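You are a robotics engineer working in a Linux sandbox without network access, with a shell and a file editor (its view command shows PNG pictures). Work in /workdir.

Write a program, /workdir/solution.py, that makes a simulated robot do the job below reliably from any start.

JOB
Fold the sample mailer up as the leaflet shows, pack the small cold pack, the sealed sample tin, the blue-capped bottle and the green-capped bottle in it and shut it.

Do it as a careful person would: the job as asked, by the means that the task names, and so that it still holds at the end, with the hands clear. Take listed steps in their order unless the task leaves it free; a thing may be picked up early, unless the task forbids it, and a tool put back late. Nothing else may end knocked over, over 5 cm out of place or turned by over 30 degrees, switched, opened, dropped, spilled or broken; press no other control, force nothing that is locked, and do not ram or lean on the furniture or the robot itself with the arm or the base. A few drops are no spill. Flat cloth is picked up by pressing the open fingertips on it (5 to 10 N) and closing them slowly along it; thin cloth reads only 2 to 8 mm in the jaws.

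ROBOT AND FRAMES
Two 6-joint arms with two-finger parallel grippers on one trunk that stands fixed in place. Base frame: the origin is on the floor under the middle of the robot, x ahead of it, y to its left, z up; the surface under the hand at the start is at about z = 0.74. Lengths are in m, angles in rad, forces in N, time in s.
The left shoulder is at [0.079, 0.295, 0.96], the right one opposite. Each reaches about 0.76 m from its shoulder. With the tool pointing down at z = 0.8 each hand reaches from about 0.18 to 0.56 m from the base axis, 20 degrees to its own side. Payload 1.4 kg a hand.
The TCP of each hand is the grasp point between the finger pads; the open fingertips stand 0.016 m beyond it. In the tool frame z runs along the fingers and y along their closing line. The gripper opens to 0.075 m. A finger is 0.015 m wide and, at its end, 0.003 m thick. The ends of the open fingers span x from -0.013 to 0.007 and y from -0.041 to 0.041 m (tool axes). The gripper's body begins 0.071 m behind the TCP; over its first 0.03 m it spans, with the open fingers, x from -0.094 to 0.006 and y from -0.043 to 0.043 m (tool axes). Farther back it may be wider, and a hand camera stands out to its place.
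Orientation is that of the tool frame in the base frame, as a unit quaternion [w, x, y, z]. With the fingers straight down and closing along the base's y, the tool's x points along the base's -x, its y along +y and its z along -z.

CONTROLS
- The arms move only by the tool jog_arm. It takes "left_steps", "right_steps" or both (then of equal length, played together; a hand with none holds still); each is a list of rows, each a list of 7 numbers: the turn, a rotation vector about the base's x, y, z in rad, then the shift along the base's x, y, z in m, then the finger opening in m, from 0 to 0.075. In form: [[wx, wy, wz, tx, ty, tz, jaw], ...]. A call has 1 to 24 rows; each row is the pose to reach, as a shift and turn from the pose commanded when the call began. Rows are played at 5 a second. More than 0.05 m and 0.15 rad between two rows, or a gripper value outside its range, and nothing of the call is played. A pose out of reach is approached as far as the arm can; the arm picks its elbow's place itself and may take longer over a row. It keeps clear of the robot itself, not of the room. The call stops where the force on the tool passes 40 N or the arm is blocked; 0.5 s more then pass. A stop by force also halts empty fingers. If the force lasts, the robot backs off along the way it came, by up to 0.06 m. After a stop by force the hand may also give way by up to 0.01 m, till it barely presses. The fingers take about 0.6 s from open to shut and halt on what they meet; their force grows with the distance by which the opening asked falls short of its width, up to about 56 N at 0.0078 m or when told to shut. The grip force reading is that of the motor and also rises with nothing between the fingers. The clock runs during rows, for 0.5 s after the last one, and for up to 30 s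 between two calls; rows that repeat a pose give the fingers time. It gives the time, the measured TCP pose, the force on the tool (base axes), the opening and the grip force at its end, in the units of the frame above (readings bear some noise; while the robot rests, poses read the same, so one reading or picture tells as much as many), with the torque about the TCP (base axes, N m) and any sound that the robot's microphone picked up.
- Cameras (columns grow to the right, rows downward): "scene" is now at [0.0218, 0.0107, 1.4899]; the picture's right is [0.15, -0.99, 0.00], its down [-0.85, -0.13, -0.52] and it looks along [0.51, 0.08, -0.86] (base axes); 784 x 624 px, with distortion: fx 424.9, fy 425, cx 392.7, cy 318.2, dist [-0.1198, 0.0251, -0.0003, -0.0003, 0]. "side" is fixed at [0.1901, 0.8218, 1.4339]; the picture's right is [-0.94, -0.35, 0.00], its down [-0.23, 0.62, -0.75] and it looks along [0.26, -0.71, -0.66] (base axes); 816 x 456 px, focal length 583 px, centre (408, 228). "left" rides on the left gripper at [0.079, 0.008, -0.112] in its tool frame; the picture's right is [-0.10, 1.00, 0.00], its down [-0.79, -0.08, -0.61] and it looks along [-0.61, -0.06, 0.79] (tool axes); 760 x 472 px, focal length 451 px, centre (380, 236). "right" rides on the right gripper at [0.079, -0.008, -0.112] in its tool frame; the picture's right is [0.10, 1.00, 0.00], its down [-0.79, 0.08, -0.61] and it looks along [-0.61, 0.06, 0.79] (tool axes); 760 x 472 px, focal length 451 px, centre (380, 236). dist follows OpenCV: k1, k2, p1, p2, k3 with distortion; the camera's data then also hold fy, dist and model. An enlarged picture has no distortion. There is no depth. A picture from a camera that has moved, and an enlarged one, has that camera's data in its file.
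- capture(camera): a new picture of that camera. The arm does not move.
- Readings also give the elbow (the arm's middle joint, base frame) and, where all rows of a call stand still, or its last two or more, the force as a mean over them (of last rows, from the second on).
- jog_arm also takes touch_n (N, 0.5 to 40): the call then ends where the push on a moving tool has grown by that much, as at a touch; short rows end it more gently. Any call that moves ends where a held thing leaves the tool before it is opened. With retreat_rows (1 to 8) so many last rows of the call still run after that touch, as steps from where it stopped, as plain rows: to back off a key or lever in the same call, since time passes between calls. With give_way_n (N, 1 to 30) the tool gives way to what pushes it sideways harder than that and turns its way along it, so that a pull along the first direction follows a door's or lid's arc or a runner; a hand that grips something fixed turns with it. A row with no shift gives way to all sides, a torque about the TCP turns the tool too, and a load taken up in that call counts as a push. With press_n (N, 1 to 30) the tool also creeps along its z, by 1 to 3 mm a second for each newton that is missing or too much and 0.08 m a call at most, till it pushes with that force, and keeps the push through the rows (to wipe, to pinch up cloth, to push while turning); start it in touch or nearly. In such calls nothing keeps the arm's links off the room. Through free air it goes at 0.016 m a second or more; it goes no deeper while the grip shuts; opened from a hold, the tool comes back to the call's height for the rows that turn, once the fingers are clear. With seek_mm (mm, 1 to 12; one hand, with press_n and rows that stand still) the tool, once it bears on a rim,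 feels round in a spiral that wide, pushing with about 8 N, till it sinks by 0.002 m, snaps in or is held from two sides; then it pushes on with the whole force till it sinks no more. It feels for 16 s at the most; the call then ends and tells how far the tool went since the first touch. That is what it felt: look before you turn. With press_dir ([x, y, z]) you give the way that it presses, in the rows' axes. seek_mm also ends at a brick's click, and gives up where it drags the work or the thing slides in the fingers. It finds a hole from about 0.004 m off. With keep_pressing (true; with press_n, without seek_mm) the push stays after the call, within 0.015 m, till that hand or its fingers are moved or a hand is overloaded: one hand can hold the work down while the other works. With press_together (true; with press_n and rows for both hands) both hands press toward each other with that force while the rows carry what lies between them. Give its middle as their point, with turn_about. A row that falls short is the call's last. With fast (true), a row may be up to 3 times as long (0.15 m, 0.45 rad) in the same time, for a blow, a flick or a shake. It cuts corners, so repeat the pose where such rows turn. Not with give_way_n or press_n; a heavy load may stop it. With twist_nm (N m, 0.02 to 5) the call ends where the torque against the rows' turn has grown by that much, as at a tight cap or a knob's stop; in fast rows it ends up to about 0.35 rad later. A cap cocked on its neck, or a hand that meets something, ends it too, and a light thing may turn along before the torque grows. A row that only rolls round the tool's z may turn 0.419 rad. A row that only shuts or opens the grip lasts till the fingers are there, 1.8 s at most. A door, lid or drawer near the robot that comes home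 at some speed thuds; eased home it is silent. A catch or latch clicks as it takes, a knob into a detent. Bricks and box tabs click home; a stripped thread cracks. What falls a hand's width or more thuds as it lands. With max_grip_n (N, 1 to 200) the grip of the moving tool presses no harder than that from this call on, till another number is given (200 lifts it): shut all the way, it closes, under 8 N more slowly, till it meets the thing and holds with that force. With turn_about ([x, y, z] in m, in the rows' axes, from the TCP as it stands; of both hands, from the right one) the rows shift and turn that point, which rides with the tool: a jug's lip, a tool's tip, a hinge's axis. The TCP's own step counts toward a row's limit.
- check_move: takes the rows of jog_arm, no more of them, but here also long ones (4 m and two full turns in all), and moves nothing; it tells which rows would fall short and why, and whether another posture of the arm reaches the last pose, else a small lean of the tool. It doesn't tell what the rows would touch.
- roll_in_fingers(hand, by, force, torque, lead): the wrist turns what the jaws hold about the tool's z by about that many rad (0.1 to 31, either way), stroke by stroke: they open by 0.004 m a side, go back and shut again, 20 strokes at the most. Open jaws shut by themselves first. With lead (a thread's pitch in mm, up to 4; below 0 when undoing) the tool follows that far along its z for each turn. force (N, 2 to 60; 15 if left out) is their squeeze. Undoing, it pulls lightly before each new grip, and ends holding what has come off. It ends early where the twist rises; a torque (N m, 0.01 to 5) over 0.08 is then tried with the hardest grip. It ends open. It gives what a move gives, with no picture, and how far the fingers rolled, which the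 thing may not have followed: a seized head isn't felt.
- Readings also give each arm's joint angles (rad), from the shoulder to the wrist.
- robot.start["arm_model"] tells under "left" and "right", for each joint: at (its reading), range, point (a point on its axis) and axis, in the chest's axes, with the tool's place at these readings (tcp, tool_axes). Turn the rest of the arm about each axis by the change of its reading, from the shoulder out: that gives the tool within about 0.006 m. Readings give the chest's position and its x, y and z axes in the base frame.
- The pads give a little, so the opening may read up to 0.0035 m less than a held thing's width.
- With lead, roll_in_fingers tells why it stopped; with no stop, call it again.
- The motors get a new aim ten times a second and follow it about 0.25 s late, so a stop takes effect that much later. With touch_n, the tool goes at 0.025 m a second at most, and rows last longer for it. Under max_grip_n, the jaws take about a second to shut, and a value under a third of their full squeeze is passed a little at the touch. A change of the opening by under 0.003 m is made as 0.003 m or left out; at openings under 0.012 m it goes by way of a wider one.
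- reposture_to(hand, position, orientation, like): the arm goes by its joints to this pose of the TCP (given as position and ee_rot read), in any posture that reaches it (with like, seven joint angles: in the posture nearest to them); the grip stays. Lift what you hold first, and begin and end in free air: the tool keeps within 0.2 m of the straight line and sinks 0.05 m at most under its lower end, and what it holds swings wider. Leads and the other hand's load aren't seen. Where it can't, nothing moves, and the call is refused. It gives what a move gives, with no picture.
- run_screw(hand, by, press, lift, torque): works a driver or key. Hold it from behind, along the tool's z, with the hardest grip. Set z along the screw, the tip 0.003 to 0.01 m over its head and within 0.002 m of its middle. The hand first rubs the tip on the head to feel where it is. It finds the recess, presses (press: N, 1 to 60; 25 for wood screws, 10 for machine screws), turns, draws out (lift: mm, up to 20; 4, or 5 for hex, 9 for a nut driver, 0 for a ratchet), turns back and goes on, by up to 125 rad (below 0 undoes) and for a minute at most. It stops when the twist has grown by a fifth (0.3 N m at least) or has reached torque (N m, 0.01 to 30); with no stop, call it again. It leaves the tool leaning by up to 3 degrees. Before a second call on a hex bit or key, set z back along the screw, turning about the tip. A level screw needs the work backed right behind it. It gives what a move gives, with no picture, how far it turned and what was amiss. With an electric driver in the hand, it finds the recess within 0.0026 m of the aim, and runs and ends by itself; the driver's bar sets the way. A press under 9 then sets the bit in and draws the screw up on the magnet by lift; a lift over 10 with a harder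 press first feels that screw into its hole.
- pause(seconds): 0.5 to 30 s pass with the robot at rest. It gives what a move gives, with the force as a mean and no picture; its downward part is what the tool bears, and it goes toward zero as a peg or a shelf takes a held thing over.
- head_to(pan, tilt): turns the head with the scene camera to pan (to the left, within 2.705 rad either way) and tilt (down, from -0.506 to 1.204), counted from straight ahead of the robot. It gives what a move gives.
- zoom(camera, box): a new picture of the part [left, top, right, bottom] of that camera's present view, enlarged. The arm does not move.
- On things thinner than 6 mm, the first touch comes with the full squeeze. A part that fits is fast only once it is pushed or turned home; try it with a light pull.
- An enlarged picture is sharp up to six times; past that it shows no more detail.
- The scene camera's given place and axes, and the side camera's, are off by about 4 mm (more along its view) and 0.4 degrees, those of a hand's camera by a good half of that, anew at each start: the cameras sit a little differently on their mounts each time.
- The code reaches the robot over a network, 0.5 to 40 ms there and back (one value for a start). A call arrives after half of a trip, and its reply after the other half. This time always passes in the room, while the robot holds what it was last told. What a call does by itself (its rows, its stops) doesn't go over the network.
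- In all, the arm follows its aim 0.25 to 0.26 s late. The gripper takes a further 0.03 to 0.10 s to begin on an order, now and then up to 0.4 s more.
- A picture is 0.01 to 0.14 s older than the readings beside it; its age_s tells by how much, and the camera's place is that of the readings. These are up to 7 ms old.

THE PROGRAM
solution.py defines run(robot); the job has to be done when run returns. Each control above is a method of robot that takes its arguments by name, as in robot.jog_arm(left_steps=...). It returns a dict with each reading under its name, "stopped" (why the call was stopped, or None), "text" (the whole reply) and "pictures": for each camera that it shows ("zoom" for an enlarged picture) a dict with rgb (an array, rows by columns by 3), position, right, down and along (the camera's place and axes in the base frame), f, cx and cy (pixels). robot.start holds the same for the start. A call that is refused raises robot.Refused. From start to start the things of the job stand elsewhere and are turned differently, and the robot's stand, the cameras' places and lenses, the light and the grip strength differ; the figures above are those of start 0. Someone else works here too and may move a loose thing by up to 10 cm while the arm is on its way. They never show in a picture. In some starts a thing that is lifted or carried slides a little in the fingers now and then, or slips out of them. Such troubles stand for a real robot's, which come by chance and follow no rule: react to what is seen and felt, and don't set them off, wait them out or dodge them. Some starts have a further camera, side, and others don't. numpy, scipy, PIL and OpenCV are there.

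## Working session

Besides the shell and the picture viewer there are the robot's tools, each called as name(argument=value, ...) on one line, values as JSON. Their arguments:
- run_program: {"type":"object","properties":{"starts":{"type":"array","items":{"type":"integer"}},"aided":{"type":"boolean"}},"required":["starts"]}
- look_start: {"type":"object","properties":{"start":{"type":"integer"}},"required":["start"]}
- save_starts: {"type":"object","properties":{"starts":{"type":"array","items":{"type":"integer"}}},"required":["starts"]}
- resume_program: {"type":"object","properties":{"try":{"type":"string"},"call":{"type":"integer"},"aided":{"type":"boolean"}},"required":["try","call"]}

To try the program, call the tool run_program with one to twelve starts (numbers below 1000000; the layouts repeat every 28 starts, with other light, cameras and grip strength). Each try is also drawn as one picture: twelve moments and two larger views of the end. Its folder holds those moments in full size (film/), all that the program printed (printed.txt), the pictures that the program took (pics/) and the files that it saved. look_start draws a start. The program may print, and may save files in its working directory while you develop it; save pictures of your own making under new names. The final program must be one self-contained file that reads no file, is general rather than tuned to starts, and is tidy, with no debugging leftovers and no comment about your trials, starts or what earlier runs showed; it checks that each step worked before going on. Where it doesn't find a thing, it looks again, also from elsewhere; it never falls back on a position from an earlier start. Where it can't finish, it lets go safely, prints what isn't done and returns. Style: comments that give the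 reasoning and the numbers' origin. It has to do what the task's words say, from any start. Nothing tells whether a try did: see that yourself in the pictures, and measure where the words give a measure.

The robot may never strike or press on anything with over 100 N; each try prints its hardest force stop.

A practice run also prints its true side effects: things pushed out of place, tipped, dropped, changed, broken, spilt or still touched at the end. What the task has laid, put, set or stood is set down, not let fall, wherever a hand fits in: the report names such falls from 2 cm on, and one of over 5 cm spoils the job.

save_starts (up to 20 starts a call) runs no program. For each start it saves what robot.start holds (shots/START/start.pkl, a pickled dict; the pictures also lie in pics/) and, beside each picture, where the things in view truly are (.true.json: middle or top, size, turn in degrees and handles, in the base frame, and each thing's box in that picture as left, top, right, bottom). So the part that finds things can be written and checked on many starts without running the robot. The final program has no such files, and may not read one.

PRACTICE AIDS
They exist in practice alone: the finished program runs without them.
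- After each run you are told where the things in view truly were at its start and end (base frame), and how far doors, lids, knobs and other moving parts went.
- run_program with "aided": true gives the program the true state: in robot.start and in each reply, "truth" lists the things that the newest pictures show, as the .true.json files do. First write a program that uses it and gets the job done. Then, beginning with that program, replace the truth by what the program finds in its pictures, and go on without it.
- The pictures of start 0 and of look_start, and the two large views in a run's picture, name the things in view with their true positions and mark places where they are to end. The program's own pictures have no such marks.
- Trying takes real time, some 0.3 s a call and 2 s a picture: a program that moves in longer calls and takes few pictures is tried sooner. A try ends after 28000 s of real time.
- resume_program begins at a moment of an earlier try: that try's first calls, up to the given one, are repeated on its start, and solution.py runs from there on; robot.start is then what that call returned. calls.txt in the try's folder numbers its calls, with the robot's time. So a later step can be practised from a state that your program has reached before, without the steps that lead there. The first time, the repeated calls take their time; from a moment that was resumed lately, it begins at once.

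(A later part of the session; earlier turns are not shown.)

```bash
cd /workdir; ls dev dev/old; cat dev/final.sh; wc -l dev/{core,see,model,blank,job}.py
```

```text
dev:
blank.py
build.sh
callat.sh
contents.py
core.py
core_070.py
core_073.py
core_075.py
dbg.py
dry.py
dryall.sh
e_all.py
e_cal.py
e_head.py
e_job.py
e_sq.py
ed.py
final.sh
geo.py
job.py
job_065.py
job_068.py
job_070.py
job_073.py
job_075.py
lg.sh
lib0.py
looks.py
model.py
mont.py
names.py
off.py
offj.py
ol.py
old
packstat.py
pics.py
pnp.py
refit.py
see.py
seq.sh
sumlog.py
x.py
x1.py
x2.py
x3.py

dev/old:
blank.py
core.py
core_081.py
final_0350.py
final_0445.py
final_0800.py
job.py
job_081.py
model.py
model_081.py
see.py
see_081.py
solution_pre_tidy.py
#!/bin/bash
cd /workdir; cat dev/core.py dev/see.py dev/model.py dev/blank.py dev/job.py | grep -v '#dev$' > solution.py; python3 -m py_compile solution.py; awk 'length>120{print FILENAME": "FNR": "length}' solution.py; wc -l solution.py
   421 dev/core.py
   232 dev/see.py
   175 dev/model.py
    77 dev/blank.py
  1236 dev/job.py
  2141 total
```

```bash
cd /workdir; grep -n "def " dev/job.py
```

```text
25:def crease_force(angle, rest, r):
34:    def __init__(self, robot):
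41:    def steps(self):
66:    def repeat(self, done, go, tries, panels=()):
79:    def until(self, done, go, complaint, tries=5, panels=()):
83:    def park(self, *arms):
92:    def retreat(self):
101:    def withdraw(self, arm):
122:    def picture(self, points):
131:    def hand_picture(self, arm):
140:    def look(self, *panels):
164:    def survey(self):
191:    def calibrate(self, arm):
196:        def go():
214:    def views(self):
223:    def find_items(self, items):
224:        def others(item):
240:    def hand_for(self, item):
243:    def plan_grasp(self, arm, item, leans):
265:    def pick(self, item):
303:    def set_down(self, arm, item, p, Q):
312:    def room(self):
326:    def set_aside(self, arm, item, back):
346:    def make_room(self):
350:        def done():
363:        def go():
373:    def turn_blank(self):
377:        def go():
387:    def plan_drag(self, origin, yaw):
422:    def drag(self, origin, yaw):
448:    def lift_edges(self):
459:    def span_fold(self, arm, edge):
472:        def inner(Q, jaw):
498:    def on_wall(self, end, angle, r, out, force=0):
507:    def wall_arc(self, end, first, last, rest):
517:    def press_base(self, arm, x, y, Q, force, come=(0, 0, 0)):
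527:    def let_up(self, arm, shift):
531:    def crease(self, arm, end, angle):
553:    def raise_back(self):
578:    def over_the_lid(self):
583:    def raise_front(self):
605:    def back_wall(self):
609:    def front_wall(self):
615:    def on_front(self, arm, y):
620:    def take_front(self, arm, y):
631:    def unpinch(self, arm, jaw):
637:    def square_up(self, within=0.015, degrees=5):
641:        def go():
659:    def hold_for(self, worker, y=50):
672:    def follow(self):
678:    def let_go(self):
684:    def come_near(self, arm):
691:    def on_ear(self, arm, wall, angle, Q, r=41, pushing=True):
703:    def start_back_ear(self, arm):
708:        def at(angle, r, pushing=True):
724:    def fold_ear(self, arm, wall):
729:        def at(angle, pushing=True):
747:    def ear(self, arm, wall):
750:        def go():
763:    def straighten(self, arm):
774:    def beside(self, arm, y, z, out, push=(0, 0), back=22, x=-8):
779:    def astride(self, arm, y, z, out, jaw, push=(0, 0), back=45):
784:    def swing_side(self, arm, reach):
806:    def bend_top(self, arm):
820:    def roll_side(self, arm, rolled):
843:    def seat_side(self, arm):
863:    def side_wall(self, arm):
868:        def go():
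890:    def side_walls(self):
898:    def in_mailer(self, x, y, z, back, askew=0):
905:    def come_over(self, arm, x, y, Q, back):
914:    def stow(self, arm, item, z, back):
927:    def place(self, arm, item, taken):
948:    def shift(self, item):
970:    def opening(self):
976:    def seen_inside(self, item):
983:    def find_inside(self, item):
987:        def pose(x, y, yaw):
1000:    def at_berth(self, item):
1006:    def out_of_way(self, packed, item):
1011:    def pack(self, item):
1012:        def go():
1033:    def bend_flap(self, arm):
1038:        def pinching(lid, flap):
1056:    def flap(self):
1059:        def go():
1066:    def start_wing(self, arm):
1074:        def pinching(lid, angle):
1092:    def on_wing(self, arm, y, n, jaw, push=(0, 0), lid=0):
1099:    def bend_wing(self, arm):
1126:    def wing(self, arm):
1129:        def go():
1139:    def astride_lid(self, arm, back):
1144:    def on_flap(self, arm, lid, flap, back, force=0, off=0):
1152:    def on_lid(self, arm, lid, force, back=10, jaw=0.06):
1157:    def back_up(self, arm):
1164:    def tuck(self, arm):
1192:    def press_lid(self, arm, force):
1201:    def shut(self):
1204:        def done():
1211:        def go():
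1226:def run(robot):
```

```bash
cd /workdir; sed -n 1,165p dev/job.py
```

```text
# ----------------------------------------------------------------------------------------------------------- the job

PARK = np.array([0.3, 0.48, 0.96])      # where the left hand waits, out of the head's view of the mailer
# The poses from which a hand looks at the blank: x, y, z from its middle, and the leans out and back and the roll.
# They span the poses that the folding needs.
SIGHTS = [(-0.03, 0.12, 0.10, 0, 15, 20), (-0.04, 0.06, 0.07, 35, 10, 0), (0, 0.12, 0.07, 40, 0, 60),
          (0.02, 0.04, 0.08, 10, 35, 40), (-0.07, 0, 0.07, 0, 0, -20), (-0.06, 0.1, 0.07, 0, 30, 90),
          (0.02, 0.1, 0.06, 20, 40, -10)]
# How far a grasping hand leans back: as it fits into the mailer, and as it only serves to fetch a thing.
PACKING_LEANS, FETCHING_LEANS = (28, 22, 14), (6, -2, -10, -18, 38, 46, 54)
# A fingertip drags the blank by the middle of a panel; under the large base, the table's friction would win.
DRAG_POINTS = np.array([(x, s * y, 2) for x, y in ((0, 135), (87, 122), (-87, 122), (175, 115), (175, 45), (250, 55),
                                                   (-87, 55), (87, 55)) for s in (1, -1)])
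# The blank's balance point and, after it, the corners that stand out most.
EXTREMES = np.array([(55, 0, 2)] + [(x, s * y, 2) for x, y in ((284, 70), (198, 148), (48, 238), (-48, 238),
                                                               (-117, 135)) for s in (1, -1)])
# The fingertips cross a wall (66 mm) this high: a thing that has slid and tilted in them hangs up to 55 mm lower.
CROSSING = 130
# The front and back walls are pushed up along this y: the front wall has a notch in its middle.
WALL_Y = -30


def crease_force(angle, rest, r):
    """The force that holds a wall at this angle from r mm off its crease, if it would stay at rest by itself.

    A crease of that length takes 5 N mm a degree; it springs back by 13 degrees and 0.35 of its bend at the most.
    """
    return np.clip(angle - rest, 0, 13 + 0.35 * angle) * 5 / r


class Job:
    def __init__(self, robot):
        self.rig, self.box, self.items = Rig(robot), Mailer(), things_to_pack()
        self.head, self.head_shift, self.head_turn = None, np.zeros(3), np.eye(3)
        self.edge = self.sides = self.leaflet = self.backdrop = None    # the table and what stands on it
        self.across = self.home = None      # where the mailer lies for its first two walls, and for all the rest
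        self.holder = self.held = None      # the arm that holds the front wall, and how the mailer lies in it

    def steps(self):
        left, right = self.rig.arms
        return [('find the blank', self.survey),
                ('calibrate the left arm', partial(self.calibrate, left)),
                ('calibrate the right arm', partial(self.calibrate, right)),
                ('make room', self.make_room),
                ('turn the blank', self.turn_blank),
                ('keep the room clear', self.make_room),
                ('lift the edges', self.lift_edges),
                ('raise the back wall', self.back_wall),
                ('raise the front wall', self.front_wall),
                ('set the mailer square', self.square_up),
                ('fold the right back ear', partial(self.ear, right, 'back')),
                ('fold the right front ear', partial(self.ear, right, 'front')),
                ('fold the left back ear', partial(self.ear, left, 'back')),
                ('fold the left front ear', partial(self.ear, left, 'front')),
                ('lock the side walls', self.side_walls),
                *((f'pack the {item.name}', partial(self.pack, item)) for item in self.items),
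                ('bend the flap', self.flap),
                ('bend the left wing', partial(self.wing, left)),
                ('bend the right wing', partial(self.wing, right)),
                ('shut the lid', self.shut)]

    # ------------------------------------------------------------------------------------------ doing and checking

    def repeat(self, done, go, tries, panels=()):
        """Have a go, look (at these panels too), and so on till done; gives whether it is."""
        for _ in range(tries):
            if done():
                return True
            try:
                go()
            except Stopped:
                print('RETREAT')  #dev
                self.retreat()
            self.look(*panels)
        return done()

    def until(self, done, go, complaint, tries=5, panels=()):
        if not self.repeat(done, go, tries, panels):
            raise Failed(complaint)

    def park(self, *arms):
        arms = arms or self.rig.arms
        for arm in arms:
            arm.bias[:] = 0
        self.rig.move({arm: [(PARK * [1, arm.side, 1], DOWN)] for arm in arms}, speed=0.22)
        for arm in arms:
            if arm.unsure:
                self.rig.reposture(arm)

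    def retreat(self):
        """From wherever the hands are: let go safely, and park."""
        self.holder = None
        for arm in self.rig.arms:
            for _ in range(3):
                with suppress(Stopped):
                    self.withdraw(arm)
                    break

    def withdraw(self, arm):
        rig, load = self.rig, arm.load
        arm.bias[:], arm.load = 0, None
        if isinstance(load, Item) and arm.holds(load):
            # What is still in the fingers goes back to where it came from: up, out past the lid's wing, and down.
            arm.load, (x, y, _) = load, arm.pose()[0]
            aside, z = arm.side * max(arm.side * y, 0.2), TABLE + CROSSING / 1000
            rig.move({arm: [(np.array([x, y, z]),), (np.array([x, aside, z]),)]})
            self.set_down(arm, load, *load.source)
        p, Q = arm.pose()
        if abs(p[1]) < 0.42 or p[2] < 0.9:
            # The opened fingers are drawn out along their length, and leave above the standing lid's reach.
            rig.go(arm, p, Q, np.clip(arm.width + 0.015, 0.02, 0.075), hold=2, max_grip_n=200)
            out = p - 0.08 * Q[:, 2]
            x, z = np.clip(out[0], 0.3, 0.38), TABLE + 0.26
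            rig.move({arm: [(out,), (np.array([x, out[1], z]), lean(arm, 0, 35)), (np.array([x, 0.4 * arm.side, z]),)]},
                     speed=0.1)
        self.park(arm)

    # ----------------------------------------------------------------------------------------------------- looking

    def picture(self, points):
        """An enlarged picture from the head of the part of its view that holds these points."""
        uv, size = self.head.project(points), np.array(self.head.rgb.shape[1::-1])
        half = min(((np.ptp(uv, axis=0) + 40) / size).max(), 1) * size / 2
        middle = np.clip((uv.min(0) + uv.max(0)) / 2, half, size - half)
        picture = Picture(self.rig.zoom(np.r_[middle - half, middle + half].round().astype(int).tolist()))
        picture.c, picture.R = picture.c + self.head_shift, self.head_turn @ picture.R
        return picture

    def hand_picture(self, arm):
        """A picture from the hand, with the camera's calibrated pose, and the camera's mount."""
        # A picture is older than its readings, so the hand rests first.
        self.rig.pause(0.5)
        picture = Picture(self.rig.capture(arm.name))
        mount = arm.mount(picture)
        picture.c, picture.R = arm.camera(mount, arm.q)
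        return picture, mount

    def look(self, *panels):
        """Fit the mailer's place, and the angles of these panels and the loose ones, to a new picture."""
        box = self.box
        panels = list(dict.fromkeys(box.loose + list(panels)))
        origin, yaw, angles, fits = box.origin, box.yaw, box.angles, []
        # The mailer may have been moved by 10 cm: if it doesn't fit where it was left, it is sought to each side.
        for shift in ((0, 0, 0), (0.06, 0, 0), (-0.06, 0, 0), (0, 0.06, 0), (0, -0.06, 0)):
            box.origin, box.yaw, box.angles = origin + shift, yaw, dict(angles)
            for _ in range(3):
                before = box.origin
                picture = self.picture(np.concatenate(box.solids()))
                share = box.fit(picture, picture.card_evidence(self.backdrop), panels)
                # If it has gone farther than this, part of it may have been outside the picture.
                if np.linalg.norm(box.origin - before) < 0.03:
                    break
            fits.append((share, box.origin, box.yaw, box.angles, picture))
            if share > 0.6:
                break
        share, box.origin, box.yaw, box.angles, picture = max(fits, key=lambda fit: fit[0])
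        self.share = share  #dev
        if share < 0.35:
            raise Failed('the mailer is not seen any more')
        return picture

    def survey(self):
        """Find the blank, the table's edges and the leaflet, and choose where to work."""
```

```bash
cd /workdir; sed -n 610,1032p dev/job.py
```

```text
        self.until(lambda: self.box.angles['front wall'] > 80, self.raise_front, 'the front wall does not stand')
        self.box.loose.remove('front wall')

    # ----------------------------------------------------------------------------- holding it by the front wall

    def on_front(self, arm, y):
        """The pose of a hand that pinches the upright front wall from above, 23 mm down from its edge."""
        box, tilt = self.box, ry(-2)
        return box.at(*([-54, y, 1.5] + tilt @ [0, 0, 42])), box.R @ tilt @ lean(arm, 25, 0, 90)

    def take_front(self, arm, y):
        rig = self.rig
        p, Q = self.on_front(arm, y)
        rig.move({arm: [(p - 0.06 * Q[:, 2], Q, 0.04), (p,)]})
        rig.settle(arm, within=0.003)
        rig.grip(arm, 4)
        # The card reads 2 mm between the pads.
        if not 0.0008 < arm.width < 0.006:
            raise Stopped('the front wall was missed')
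        arm.load = self.box

    def unpinch(self, arm, jaw):
        """Open the fingers, give them time, and draw them back along their length."""
        p, Q = arm.aim
        arm.load = None
        self.rig.move({arm: [(None,), (None, None, jaw), (None,), (None,), (p - 0.06 * Q[:, 2],)]})

    def square_up(self, within=0.015, degrees=5):
        """One hand carries the mailer by its front wall to its home, with the lid away from the robot."""
        rig, box = self.rig, self.box

        def go():
            # Only the left wrist rolls far enough for the quarter turn. It pinches the wall beside the notch.
            arm = rig.right if box.yaw <= 30 and box.origin[1] < -0.06 else rig.left
            y = -20 * arm.side
            if box.yaw > 30:
                rig.move({arm: self.over_the_lid() + [(box.at(-45, WALL_Y, 120), facing(box.R[:, 0], 0, 27))]})
            self.take_front(arm, y)
            path = []
            for origin, yaw in zip(np.linspace(box.origin, self.home, 12), np.linspace(box.yaw, 0, 12)):
                box.origin, box.yaw = origin, yaw
                p, Q = self.on_front(arm, y)
                path.append((p + 0.006 * UP, Q))
            rig.move({arm: path + [(p + 0.002 * UP,)]}, speed=0.08)
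            rig.settle(arm, within=0.003)
            self.unpinch(arm, 0.03)
            self.park(arm)
        self.until(partial(box.lies_at, self.home, 0, within, degrees), go, 'the mailer could not be set square')

    def hold_for(self, worker, y=50):
        """The other hand pinches the front wall, y mm to its own side, and presses the mailer on the table."""
        arm = self.rig.other(worker)
        if self.holder is arm and arm.width > 0.0008:
            return
        self.let_go()
        self.square_up(0.03, 10)
        self.take_front(arm, y * arm.side)
        self.rig.go(arm, push=-12 * UP)
        self.holder = arm
        self.look()
        self.held = self.box.local(arm.pose()[0]), self.box.yaw, arm.pose()[1]

    def follow(self):
        """The model goes with the hand that holds the mailer, as that hand gives way."""
        box, (p, Q), (point, yaw, Q0) = self.box, self.holder.pose(), self.held
        box.yaw = yaw + np.degrees(rotvec(Q @ Q0.T)[2])
        box.origin = np.r_[(p - box.R @ point / 1000)[:2], TABLE]

    def let_go(self):
        if self.holder:
            self.unpinch(self.holder, 0.03)
            self.park(self.holder)
            self.holder = None

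    def come_near(self, arm):
        """With the mailer held by the other hand, this one comes to its side of it, in front of the lid's wing."""
        self.hold_for(arm)
        self.rig.go(arm, self.box.at(-20, 220 * arm.side, 125), self.box.R @ lean(arm, 35, 10, 30))

    # -------------------------------------------------------------------------------------------------------- ears

    def on_ear(self, arm, wall, angle, Q, r=41, pushing=True):
        """A path's point: the shut fingertips r mm along the outer face of an ear of the front or back wall."""
        box, s, a, end = self.box, arm.side, np.radians(angle), 1 if wall == 'back' else -1
        # Pushed low, the ear bends and not its wall; the fingers stay above the flat side wall's 3 mm.
        r, z = np.interp(angle, [90, 150], [r, 38]), np.interp(angle, [80, 120], [22, 17])
        crease = np.array([end * (54 + z / np.tan(np.radians(box.angles[wall + ' wall']))), s * 100.2, z])
        out, normal = np.array([-end * np.sin(a), s * np.cos(a), 0]), np.array([-end * np.cos(a), -s * np.sin(a), 0])
        clear = 1.5 + 6 * abs(Q[:, 0] @ normal) + 3 * abs(Q[:, 1] @ normal)
        # An ear's crease is under a third as long as a wall's, and takes 1.5 N mm a degree.
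        force = pushing * np.clip(angle + 25, 0, 22 + 0.35 * angle) * 1.5 / r
        return box.at(*(crease + r * out - clear * normal)), box.R @ Q, 0, force * box.R @ normal

    def start_back_ear(self, arm):
        """Bring the back ear forward with the hand held low, under the lid's wing; gives whether it came."""
        rig, box = self.rig, self.box
        aside, first = box.R @ [0, 0.05 * arm.side, 0], min(box.angles[arm.name + ' back ear'], 0)

        def at(angle, r, pushing=True):
            return self.on_ear(arm, 'back', angle, lean(arm, 60, np.interp(angle, [-40, 0], [16, 8])), r, pushing)
        behind = box.at(71 - 45 * np.sin(np.radians(first)), 126 * arm.side, 22)
        rig.move({arm: [(behind + 1.4 * aside + 0.05 * UP, at(first, 36)[1], 0), (behind + aside,)]})
        rig.settle(arm, within=0.003)
        rig.move({arm: [(behind,), at(first, 36)]}, speed=0.05)
        rig.track(arm, [at(a, np.interp(a, [30, 90], [36, 32])) for a in np.linspace(first, 90, 9)[1:]], 0.05)
        print('  ear1', box.local(arm.pose()[0]), box.local(arm.aim[0]))  #dev
        # The fingertips are aimed at x = 22; if they are held back, the wall has given way instead of the ear.
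        came = box.local(arm.pose()[0])[0] < 36
        rig.pause(1)
        arm.bias[:] = 0
        rig.move({arm: [at(a, 32, False) for a in (60, 30, 5)]}, speed=0.08)
        rig.go(arm, arm.aim[0] + 1.2 * aside + 0.02 * UP)
        return came

    def fold_ear(self, arm, wall):
        """Push an ear round into the mailer; held at 145 degrees, it comes back to about 86."""
        rig, box = self.rig, self.box
        aside = box.R @ [0, 0.05 * arm.side, 0]

        def at(angle, pushing=True):
            # The hand keeps clear of the lid's wing at the back, and of the front wall's top at the front.
            Q = (lean(arm, 36, 27, 88) if wall == 'back' else
                 lean(arm, 42, np.interp(angle, [40, 140], [20, -8]), np.interp(angle, [90, 160], [90, 60])))
            return self.on_ear(arm, wall, angle, Q, pushing=pushing)
        if wall == 'back':
            first, last, wide = -5, 142, np.zeros(3)
            rig.go(arm, R=at(first)[1])
        else:
            first, last, wide = box.angles[arm.name + ' front ear'] - 22, 147, -0.014 * box.R[:, 0]
        p, Q = at(first)[:2]
        rig.move({arm: [(p + wide + aside + 0.04 * UP, Q, 0), (p + wide + 0.5 * aside + 0.003 * UP,), (p,)]}, speed=0.1)
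        rig.track(arm, [at(a) for a in (*np.arange(first + 22, last - 8, 16), last, last)], 0.06)
        rig.pause(15)
        arm.bias[:] = 0
        rig.move({arm: [at(a, False) for a in (115, 90, 65)]}, speed=0.08)
        rig.go(arm, arm.aim[0] + 1.2 * aside + 0.04 * UP)

    def ear(self, arm, wall):
        box, ear = self.box, f'{arm.name} {wall} ear'

        def go():
            self.come_near(arm)
            if wall == 'front' or self.start_back_ear(arm):
                self.fold_ear(arm, wall)
            self.park(arm)
            box.angles[ear] = 86
        # An ear that is in lies within the mailer's outline and keeps the expected angle; one that is not shows.
        self.look(ear)
        self.until(lambda: box.angles[ear] > 65, go, f'the {ear} does not stay in', panels=[ear])
        box.angles[ear] = 88

    # -------------------------------------------------------------------------------------------------- side walls

    def straighten(self, arm):
        """Draw the lid forward by its top, which brings a leaning back wall upright."""
        rig, box, s = self.rig, self.box, arm.side
        self.come_near(arm)
        rig.move({arm: [(box.at(0, 170 * s, 190), box.R @ lean(arm, 45, 38)), (box.at(150, 125 * s, 190),),
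                        (box.at(150, 65 * s, 182),)]})
        rig.go(arm, box.at(55, 65 * s, 188), speed=0.08, hold=2)
        rig.move({arm: [(box.at(115, 65 * s, 186),), (box.at(115, 150 * s, 195),), (box.at(0, 200 * s, 150),)]},
                 speed=0.08)
        self.park(arm)

    def beside(self, arm, y, z, out, push=(0, 0), back=22, x=-8):
        """A path's point for the shut fingertips at the arm's own side wall; y and the push count outward."""
        box, s = self.box, arm.side
        return box.at(x, s * y, z), box.R @ rx(-s * out) @ ry(-back) @ DOWN, 0, box.R @ [0, s * push[0], push[1]]

    def astride(self, arm, y, z, out, jaw, push=(0, 0), back=45):
        """As beside, for the open hand's inner fingertip. It leans back so that its palm is over the wall's top."""
        p, Q, _, push = self.beside(arm, y, z, out, push, back, 28)
        return p + arm.side * jaw / 2 * Q[:, 1], Q, jaw, push

    def swing_side(self, arm, reach):
        """Swing the side up against the ears; it reaches this far from its crease (135 mm while it is flat)."""
        rig, holder, edge = self.rig, self.holder, 103.3 + reach
        # The holder lifts the mailer, so that the fingertips can go under the side's edge.
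        p = holder.aim[0]
        rig.move({arm: [self.beside(arm, edge + y, z, 55, back=5, x=-22) for y, z in ((22, 70), (18, 13))],
                  holder: [(None,), (p + 0.028 * UP,)]})
        rig.settle(arm, holder, within=0.003)
        rig.go(arm, *self.beside(arm, edge - 16, 10, 55, back=5, x=-22), speed=0.05)
        rig.move({holder: [(p,), (None, None, None, -12 * UP)]}, speed=0.04)
        self.follow()
        path = []
        for angle in np.linspace(10, 90, 8):
            # About the outer wall's crease, with the fingertips near the edge; the crease takes 0.12 N m.
            a, r = np.radians(angle), reach - np.interp(angle, [10, 90], [14, 23])
            y, z = 103.3 + r * np.cos(a) + 4 * np.sin(a), 1.5 + r * np.sin(a) - 3 * np.cos(a)
            path.append(self.beside(arm, y, z, np.interp(angle, [50, 90], [55, 45]),
                                    120 / r * np.array([-np.sin(a), np.cos(a)]),
                                    min(22, angle / 2), np.interp(angle, [10, 90], [-22, -8])))
        rig.move({arm: path}, speed=0.08)
        self.follow()

    def bend_top(self, arm):
        """Bend the upper part of the side that has been swung up in over the ears."""
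        rig, path = self.rig, []
        for angle in range(0, 106, 15):
            # About the outer wall's top. That crease has to break before the inner wall's, or it never bends.
            cos, sin = np.cos(np.radians(angle)), np.sin(np.radians(angle))
            y, z = 103.3 - 38 * sin + 4 * cos, 66.4 + 38 * cos + 4 * sin
            path.append(self.beside(arm, y, z, np.interp(angle, [0, 90], [45, 30]), (-3.5 * cos, -3.5 * sin)))
        rig.track(arm, path, 0.06)
        rig.pause(10)
        arm.bias[:] = 0
        way_out = (85, 95, 36), (125, 100, 45), (180, 82, 45)
        rig.move({arm: [self.beside(arm, *point) for point in way_out]}, speed=0.1)

    def roll_side(self, arm, rolled):
        """The open hand straddles the wall; its inner fingertip rolls the inner wall down as the jaws close in."""
        rig = self.rig
        if rolled:
            # A side that has sprung back from a roll has its edge low down. The outer fingertip raises it first and
            # stays on it (at y = 107), so that the inner one lands on its face.
            entry = 140, 94, 58
            parts = [[(96, 96, 58, 0.07, (-1, 0.5)), (72, 98, 50, 0.07, (-2, 0)), (62, 92, 42, 0.062, (-2, 0))],
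                     [(64, 76, 30, 0.05, (-1, -2)), (66, 60, 18, 0.043, (0, -3))], [(70, 44, 8, 0.038, (0, -3))],
                     [(76, 30, 2, 0.032, (0, -2))], [(80, 22, 0, 0.027, (0, -1))]]
        else:
            entry = 155, 102, 45
            parts = [[(100, 102, 36, 0.07, (-1, -0.5)), (64, 94, 26, 0.07, (-1, -1.5))],
                     [(56, 78, 19, 0.07, (0, -2.5)), (54, 63, 12, 0.066, (0, -3))], [(55, 44, 6, 0.054, (0, -3))],
                     [(63, 30, 2, 0.044, (0, -2))], [(76, 22, 0, 0.03, (0, -1))]]
        rig.go(arm, *self.astride(arm, *entry, 0.07), hold=3)
        for part in parts:
            self.follow()
            rig.track(arm, [self.astride(arm, *point) for point in part], 0.05)
            if rolled: self.peek(self.box.at(0, 100 * arm.side, 50), half=130)  #dev
        arm.bias[:] = 0
        rig.move({arm: [self.astride(arm, 86, 21, 0, 0.02), self.astride(arm, 91, 21, 0, 0.013)]})

    def seat_side(self, arm):
        """Squeeze the wall near its foot, and press its top with the palm, so that the tabs click into their slots."""
        rig, box, s = self.rig, self.box, arm.side
        for _ in range(3):
            rig.go(arm, *self.astride(arm, 99, 21, 0, 0), hold=5, max_grip_n=200)
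            print('  squeezed', box.local(arm.pose()[0]), arm.width)  #dev
            # Outer wall, ear and inner wall are 9 mm together.
            if arm.width < 0.0105:
                break
            if arm.width > 0.03:
                raise Stopped('the inner wall has not gone down')
            rig.go(arm, *self.astride(arm, 82, 20, 0, 0.024, (0, -3)), hold=2)
        # With the grip eased, and then opened, the inner wall can slide down between the pads.
        p, Q = self.astride(arm, 99, 17, 0, 0, back=51)[:2]
        rig.go(arm, p, Q, push=wrench(-18 * UP, Q @ PALM), hold=3, max_grip_n=8)
        rig.go(arm, jaw=0.014, push=wrench(-22 * UP, Q @ PALM), hold=3)
        self.peek(box.at(0, 100 * s, 50), half=130)  #dev
        way_out = [(None, None, 0.026), (box.at(10, 99 * s, 100), Q), (box.at(-10, 160 * s, 120),)]
        rig.move({arm: way_out}, max_grip_n=200)

    def side_wall(self, arm):
        box, clicks = self.box, self.rig.clicks
        outer, top, inner = panels = [arm.name + part for part in (' outer wall', ' wall top', ' inner wall')]
        locked = dict(zip(panels, (90, 87, 93)))

        def go():
            self.come_near(arm)
            fold = box.angles[top] + box.angles[inner]
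            rolled = fold > 85
            if rolled and box.angles[outer] < 40:
                # Held upright for a while, the outer wall comes to stay at about 50 degrees.
                self.swing_side(arm, 65)
                self.rig.pause(10)
                self.rig.go(arm, *self.beside(arm, 185, 40, 55), speed=0.05)
            elif fold < 35 or box.angles[outer] < 35:
                self.swing_side(arm, 135)
                self.bend_top(arm)
            box.angles.update(locked)
            self.roll_side(arm, rolled)
            self.seat_side(arm)
            self.park(arm)
        # A leaning back wall holds its ear up under the wall's top, and the tabs can't reach their slots.
        self.until(lambda: box.angles['back wall'] > 85, partial(self.straighten, arm), 'the back wall does not stand')
        self.until(lambda: box.angles[outer] > 83 and self.rig.clicks > clicks, go,
                   f'the {arm.name} side wall does not lock', panels=panels)
        box.angles.update(locked)

    def side_walls(self):
        for arm in self.rig.arms:
            self.side_wall(arm)
        self.box.loose.remove('back wall')
        self.box.angles['back wall'] = 90

    # ----------------------------------------------------------------------------------------------------- packing

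    def in_mailer(self, x, y, z, back, askew=0):
        """The pose of a hand that reaches into the mailer and leans back by so many degrees.

        Near a side wall it also leans inward, a degree for each mm, as its fingers thicken toward their roots.
        """
        return self.box.at(x, y, z), self.box.R @ rx(y - np.clip(y, -62, 62)) @ rz(askew) @ ry(-back) @ DOWN

    def come_over(self, arm, x, y, Q, back):
        """From the arm's own side, over the side wall, to 85 mm above this point of the floor."""
        rig, box, s, y = self.rig, self.box, arm.side, np.clip(y, -63, 63)
        rig.go(arm, box.at(-10, 240 * s, 55), box.R @ ry(-back) @ DOWN)
        # The fingers' roots, 64 mm behind their tips, have to pass in front of the flap's edge.
        rig.move({arm: [(box.at(-25, 190 * s, CROSSING),), (box.at(-25, y, CROSSING), Q),
                        (box.at(x, y, 110),), (box.at(x, y, 85),)]})
        rig.settle(arm)

    def stow(self, arm, item, z, back):
        """Move the held thing, just above the floor, up to its neighbour, set it down and leave."""
        rig, box, y = self.rig, self.box, item.berth[1]
        # It goes a little toward the back, which leaves the flap room behind the front wall.
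        rig.go(arm, *self.in_mailer(8, y, z + 4, back), speed=0.03)
        rig.settle(arm)
        rig.go(arm, box.at(8, y, z), speed=0.015, hold=1)
        print('  placed', box.local(arm.pose()[0]), arm.width, back)  #dev
        arm.load = None
        rig.go(arm, jaw=item.width + 0.005, hold=3)
        rig.go(arm, box.at(0, np.clip(y, -60, 60), 100), speed=0.08)
        rig.go(arm, box.at(-20, 200 * arm.side, 130))

    def place(self, arm, item, taken):
        """Lower the held thing into the mailer; taken: how far the hand leaned back when it took the thing."""
        rig, box = self.rig, self.box
        entry, _, rise = item.berth
        # Leaning back by under 22 degrees, the hand would push the lid. A thing that is tilted for that hangs lower.
        back = max(taken, 22)
        z = rise + 1000 * (item.grip_z + BOARD) + 0.5 * (back - taken)
        self.come_over(arm, 2, entry, self.in_mailer(0, entry, 0, back)[1], back)
        for way in (entry, entry + 4 * np.sign(entry)):
            rig.go(arm, box.at(4, way, 44), speed=0.06)
            rig.settle(arm)
            rig.go(arm, box.at(4, way, z), speed=0.03, hold=1)
            print('  lowered', box.local(arm.pose()[0]), box.local(arm.aim[0]), arm.width)  #dev
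            # The arm trails by up to 4 mm; on its neighbour's edge, the thing stays 12 mm too high.
            high = box.local(arm.pose()[0])[2] - z
            if high < 6:
                break
        if high > 9:
            raise Stopped(f'the {item.name} is caught on something')
        self.stow(arm, item, z, back)

    def shift(self, item):
        """Take a thing that lies amiss in the mailer again where it is, and move it to its berth."""
        rig, box, back = self.rig, self.box, 24
        x, y, yaw = item.packed_at
        arm = rig.left if y > 0 else rig.right
        # Any nearer to the front wall, the leaning fingers would rest on its top.
        p, Q = self.in_mailer(max(x, -14), y, 1000 * (item.grip_z + BOARD) + item.berth[2] / 2, back,
                              0 if item.round else np.clip((yaw + 90) % 180 - 90, -20, 20))
        arm.jaw = item.width + 0.012
        self.come_over(arm, max(x, -14), y, Q, back)
        rig.go(arm, p + 0.022 * UP, speed=0.06)
        rig.settle(arm)
        rig.go(arm, p, speed=0.03, hold=1)
        rig.grip(arm, 8, force=20)
        print('  regrasp', box.local(arm.pose()[0]), box.local(p), arm.width)  #dev
        # A finger that has come to rest on a neighbour holds the thing that much higher up.
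        z = max(box.local(p)[2], box.local(arm.pose()[0])[2])
        if arm.holds(item):
            rig.go(arm, box.at(max(x, -14), y, z + 4), speed=0.03)
        self.stow(arm, item, z, back)
        self.park(arm)

    def opening(self):
        """A picture of the mailer's opening, and the mask of that opening."""
        corners = np.array([self.box.at(x, y, 66) for x in (-50, 50) for y in (-93, 93)])
        picture = self.picture(corners)
        return picture, picture.cover(picture.light, [corners])[1]

    def seen_inside(self, item):
        """How much of the thing's hues the head sees in the mailer; 1 for its whole outline."""
        picture, inside = self.opening()
        seen = sum(picture.maps[hue][inside > 0].sum() for hue, _, _ in item.parts)
        print('  packed?', item.name, round(seen / picture.cover(picture.light, item.solids(*self.box.origin[:2], 0))[1].sum(), 2))  #dev
        return seen / picture.cover(picture.light, item.solids(*self.box.origin[:2], 0))[1].sum()

    def find_inside(self, item):
        """Find a thing among the other packed ones; gives the x and the y of its corners."""
        box, (picture, inside) = self.box, self.opening()

        def pose(x, y, yaw):
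            return *box.at(x, y, 0)[:2], box.yaw + yaw
        for other in self.items:
            if other is not item and other.packed_at:
                inside *= 1 - picture.cover(picture.light, other.solids(*pose(*other.packed_at)))[1]
        # If its outline doesn't fit anywhere, it is taken to lie at its berth.
        item.centre, item.yaw = box.at(8, item.berth[1], 0), box.yaw
        item.fit(picture, inside, [pose(*v) for v in itertools.product((-15, 8), range(-80, 81, 8), (0, 180))])
        item.packed_at = *box.local(item.centre)[:2], item.yaw - box.yaw
        x, y, _ = np.array([box.local(p) for p in np.concatenate(item.last_seen())]).T
        print('  lies', item.name, np.round(item.packed_at, 1), round(x.min()), round(np.abs(y).max()))  #dev
        return x, y

    def at_berth(self, item):
        """Whether a packed thing lies where it should, and leaves the lid room."""
        x, y = self.find_inside(item)
        # The flap (3 mm) slides down the front wall at x = -52.5, and the wings' inner faces are at y = 88.5.
        return x.min() > -45 and np.abs(y).max() < 88 and abs(item.packed_at[1] - item.berth[1]) < 9

    def out_of_way(self, packed, item):
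        """Whether a packed thing leaves the next one room to be lowered."""
        y, half = self.find_inside(packed)[1], 500 * item.width + 1
        return not y.min() - half < item.berth[0] < y.max() + half

    def pack(self, item):
        def go():
            self.let_go()
            self.square_up(0.04, 10)
            for packed in self.items[:self.items.index(item)]:
                self.repeat(partial(self.out_of_way, packed, item), partial(self.shift, packed), 2)
            self.find_items([item])
            arm, back = self.pick(item)
            if back in PACKING_LEANS:
                self.look()
                self.place(arm, item, back)
            else:
                self.set_aside(arm, item, back)
            self.park(arm)
        # The front wall and a bottle's label hide up to half of a thing that is in.
        before = self.seen_inside(item)
        self.until(lambda: self.seen_inside(item) > before + 0.3, go, f'the {item.name} is not packed', 7)
        # A thing may have slid in the fingers. If it stays amiss, the lid will show whether that matters.
        self.repeat(partial(self.at_berth, item), partial(self.shift, item), 3)

    # ----------------------------------------------------------------------------------------- flap, wings and lid
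```

```bash
cd /workdir; cat dev/ed.py; cat dev/e_sq.py; cat dev/e_all.py; cat dev/callat.sh; ls runs/094_start701 | head -50; dev/callat.sh 094_start701 side_walls
```

```text
import re
class Ed:
    def __init__(s,f): s.f='/workdir/dev/'+f; s.s=open(s.f).read()
    def rep(s,a,b,n=1):
        assert s.s.count(a)>=1 and (n is None or s.s.count(a)==n),(a,s.s.count(a))
        s.s=s.s.replace(a,b); return s
    def func(s,name,new,top=False):
        m=re.search(r'^def %s\(.*?(?=\n\n\S|\Z)'%name if top else r'^    def %s\(.*?(?=\n    def |\n    @|\n    # ---|\n\n\S|\Z)'%name,s.s,re.S|re.M); assert m,name
        s.s=s.s[:m.start()]+new.strip('\n')+'\n'+s.s[m.end():] if new else s.s[:m.start()]+s.s[m.end()+1:]
        return s
    def save(s): open(s.f,'w').write(s.s)
PEEK=False
@guard
def run(robot):
    begin(robot,'/workdir/runs/091_start510/state_pack1.pkl'); sync(robot); job.look(); stages('pack2','pack3')
PEEK=False
@guard
def run(robot):
    begin(robot); stages()
#!/bin/bash
# callat.sh RUN checkpoint -> last call number at the checkpoint's time
t=$(grep "CHECKPOINT $2 " /workdir/runs/$1/log.txt | awk '{print $4}' | tail -1); awk -v t=$t '$2<=t+0.06{l=$0} END{print l}' /workdir/runs/$1/calls.txt
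calls.txt
film
film.png
log.txt
look_01.pkl
look_02.pkl
look_03.pkl
look_04.pkl
look_05.pkl
look_06.pkl
look_07.pkl
look_08.pkl
look_09.pkl
look_10.pkl
look_11.pkl
look_12.pkl
look_13.pkl
look_14.pkl
look_15.pkl
look_16.pkl
look_17.pkl
look_18.pkl
look_19.pkl
look_20.pkl
look_21.pkl
look_22.pkl
look_23.pkl
look_24.pkl
look_25.pkl
look_26.pkl
look_27.pkl
look_28.pkl
look_29.pkl
look_30.pkl
look_31.pkl
look_32.pkl
look_33.pkl
look_34.pkl
look_35.pkl
look_36.pkl
look_37.pkl
look_38.pkl
look_39.pkl
look_40.pkl
look_41.pkl
look_42.pkl
look_43.pkl
look_44.pkl
look_45.pkl
look_46.pkl
450 881.8 s zoom
```

```bash
cd /workdir; cat dev/dbg.py
```

```text
import pickle, os, glob
np.set_printoptions(precision=4, suppress=True, linewidth=200)
def save_state(obj, name):
    _reg()
    rig = getattr(obj, 'rig', obj); robot = rig.robot; rig.robot = None; rep = rig.reply; rig.reply = None
    pickle.dump(obj, open(f'state_{name}.pkl', 'wb')); rig.robot = robot; rig.reply = rep
    print('CHECKPOINT', name, 'time', rep['time'])
def load_state(robot, path):
    _reg()
    obj = pickle.load(open(path, 'rb')); rig = getattr(obj, 'rig', obj); rig.robot = robot; rig.reply = robot.start
    return obj
def zoom_at(robot, cam, view, P, half):
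    u, v = view.project(P); H, W = view.rgb.shape[:2]; a = half; b = half * H / W
    u = np.clip(u, a, W - a); v = np.clip(v, b, H - b)
    return robot.zoom(camera=cam, box=[int(u - a), int(v - b), int(u + a), int(v + b)])
def short(n): return ''.join(w[0] for w in n[14:].split()).upper() if n[14:] not in ('lid',) else 'lid'
def tr(r):
    t = r.get('truth', []); m = [x for x in t if x['name'] == 'sample mailer']
    return (f"{m[0]['centre']} y{m[0]['yaw'] + 90} t{m[0]['tilt']} " if m else '') + ' '.join(f"{short(x['name'])}={x['now']:.0f}" for x in sorted(t, key=lambda x: x['name']) if 'now' in x and abs(x['now']) > 0.6)
import sys, types
def _reg():
    m = types.ModuleType('devmod'); m.__dict__.update(globals()); sys.modules['devmod'] = m
    for v in list(globals().values()):
        if isinstance(v, type) and v.__module__ in ('<run_path>', 'devmod'): v.__module__ = 'devmod'
```

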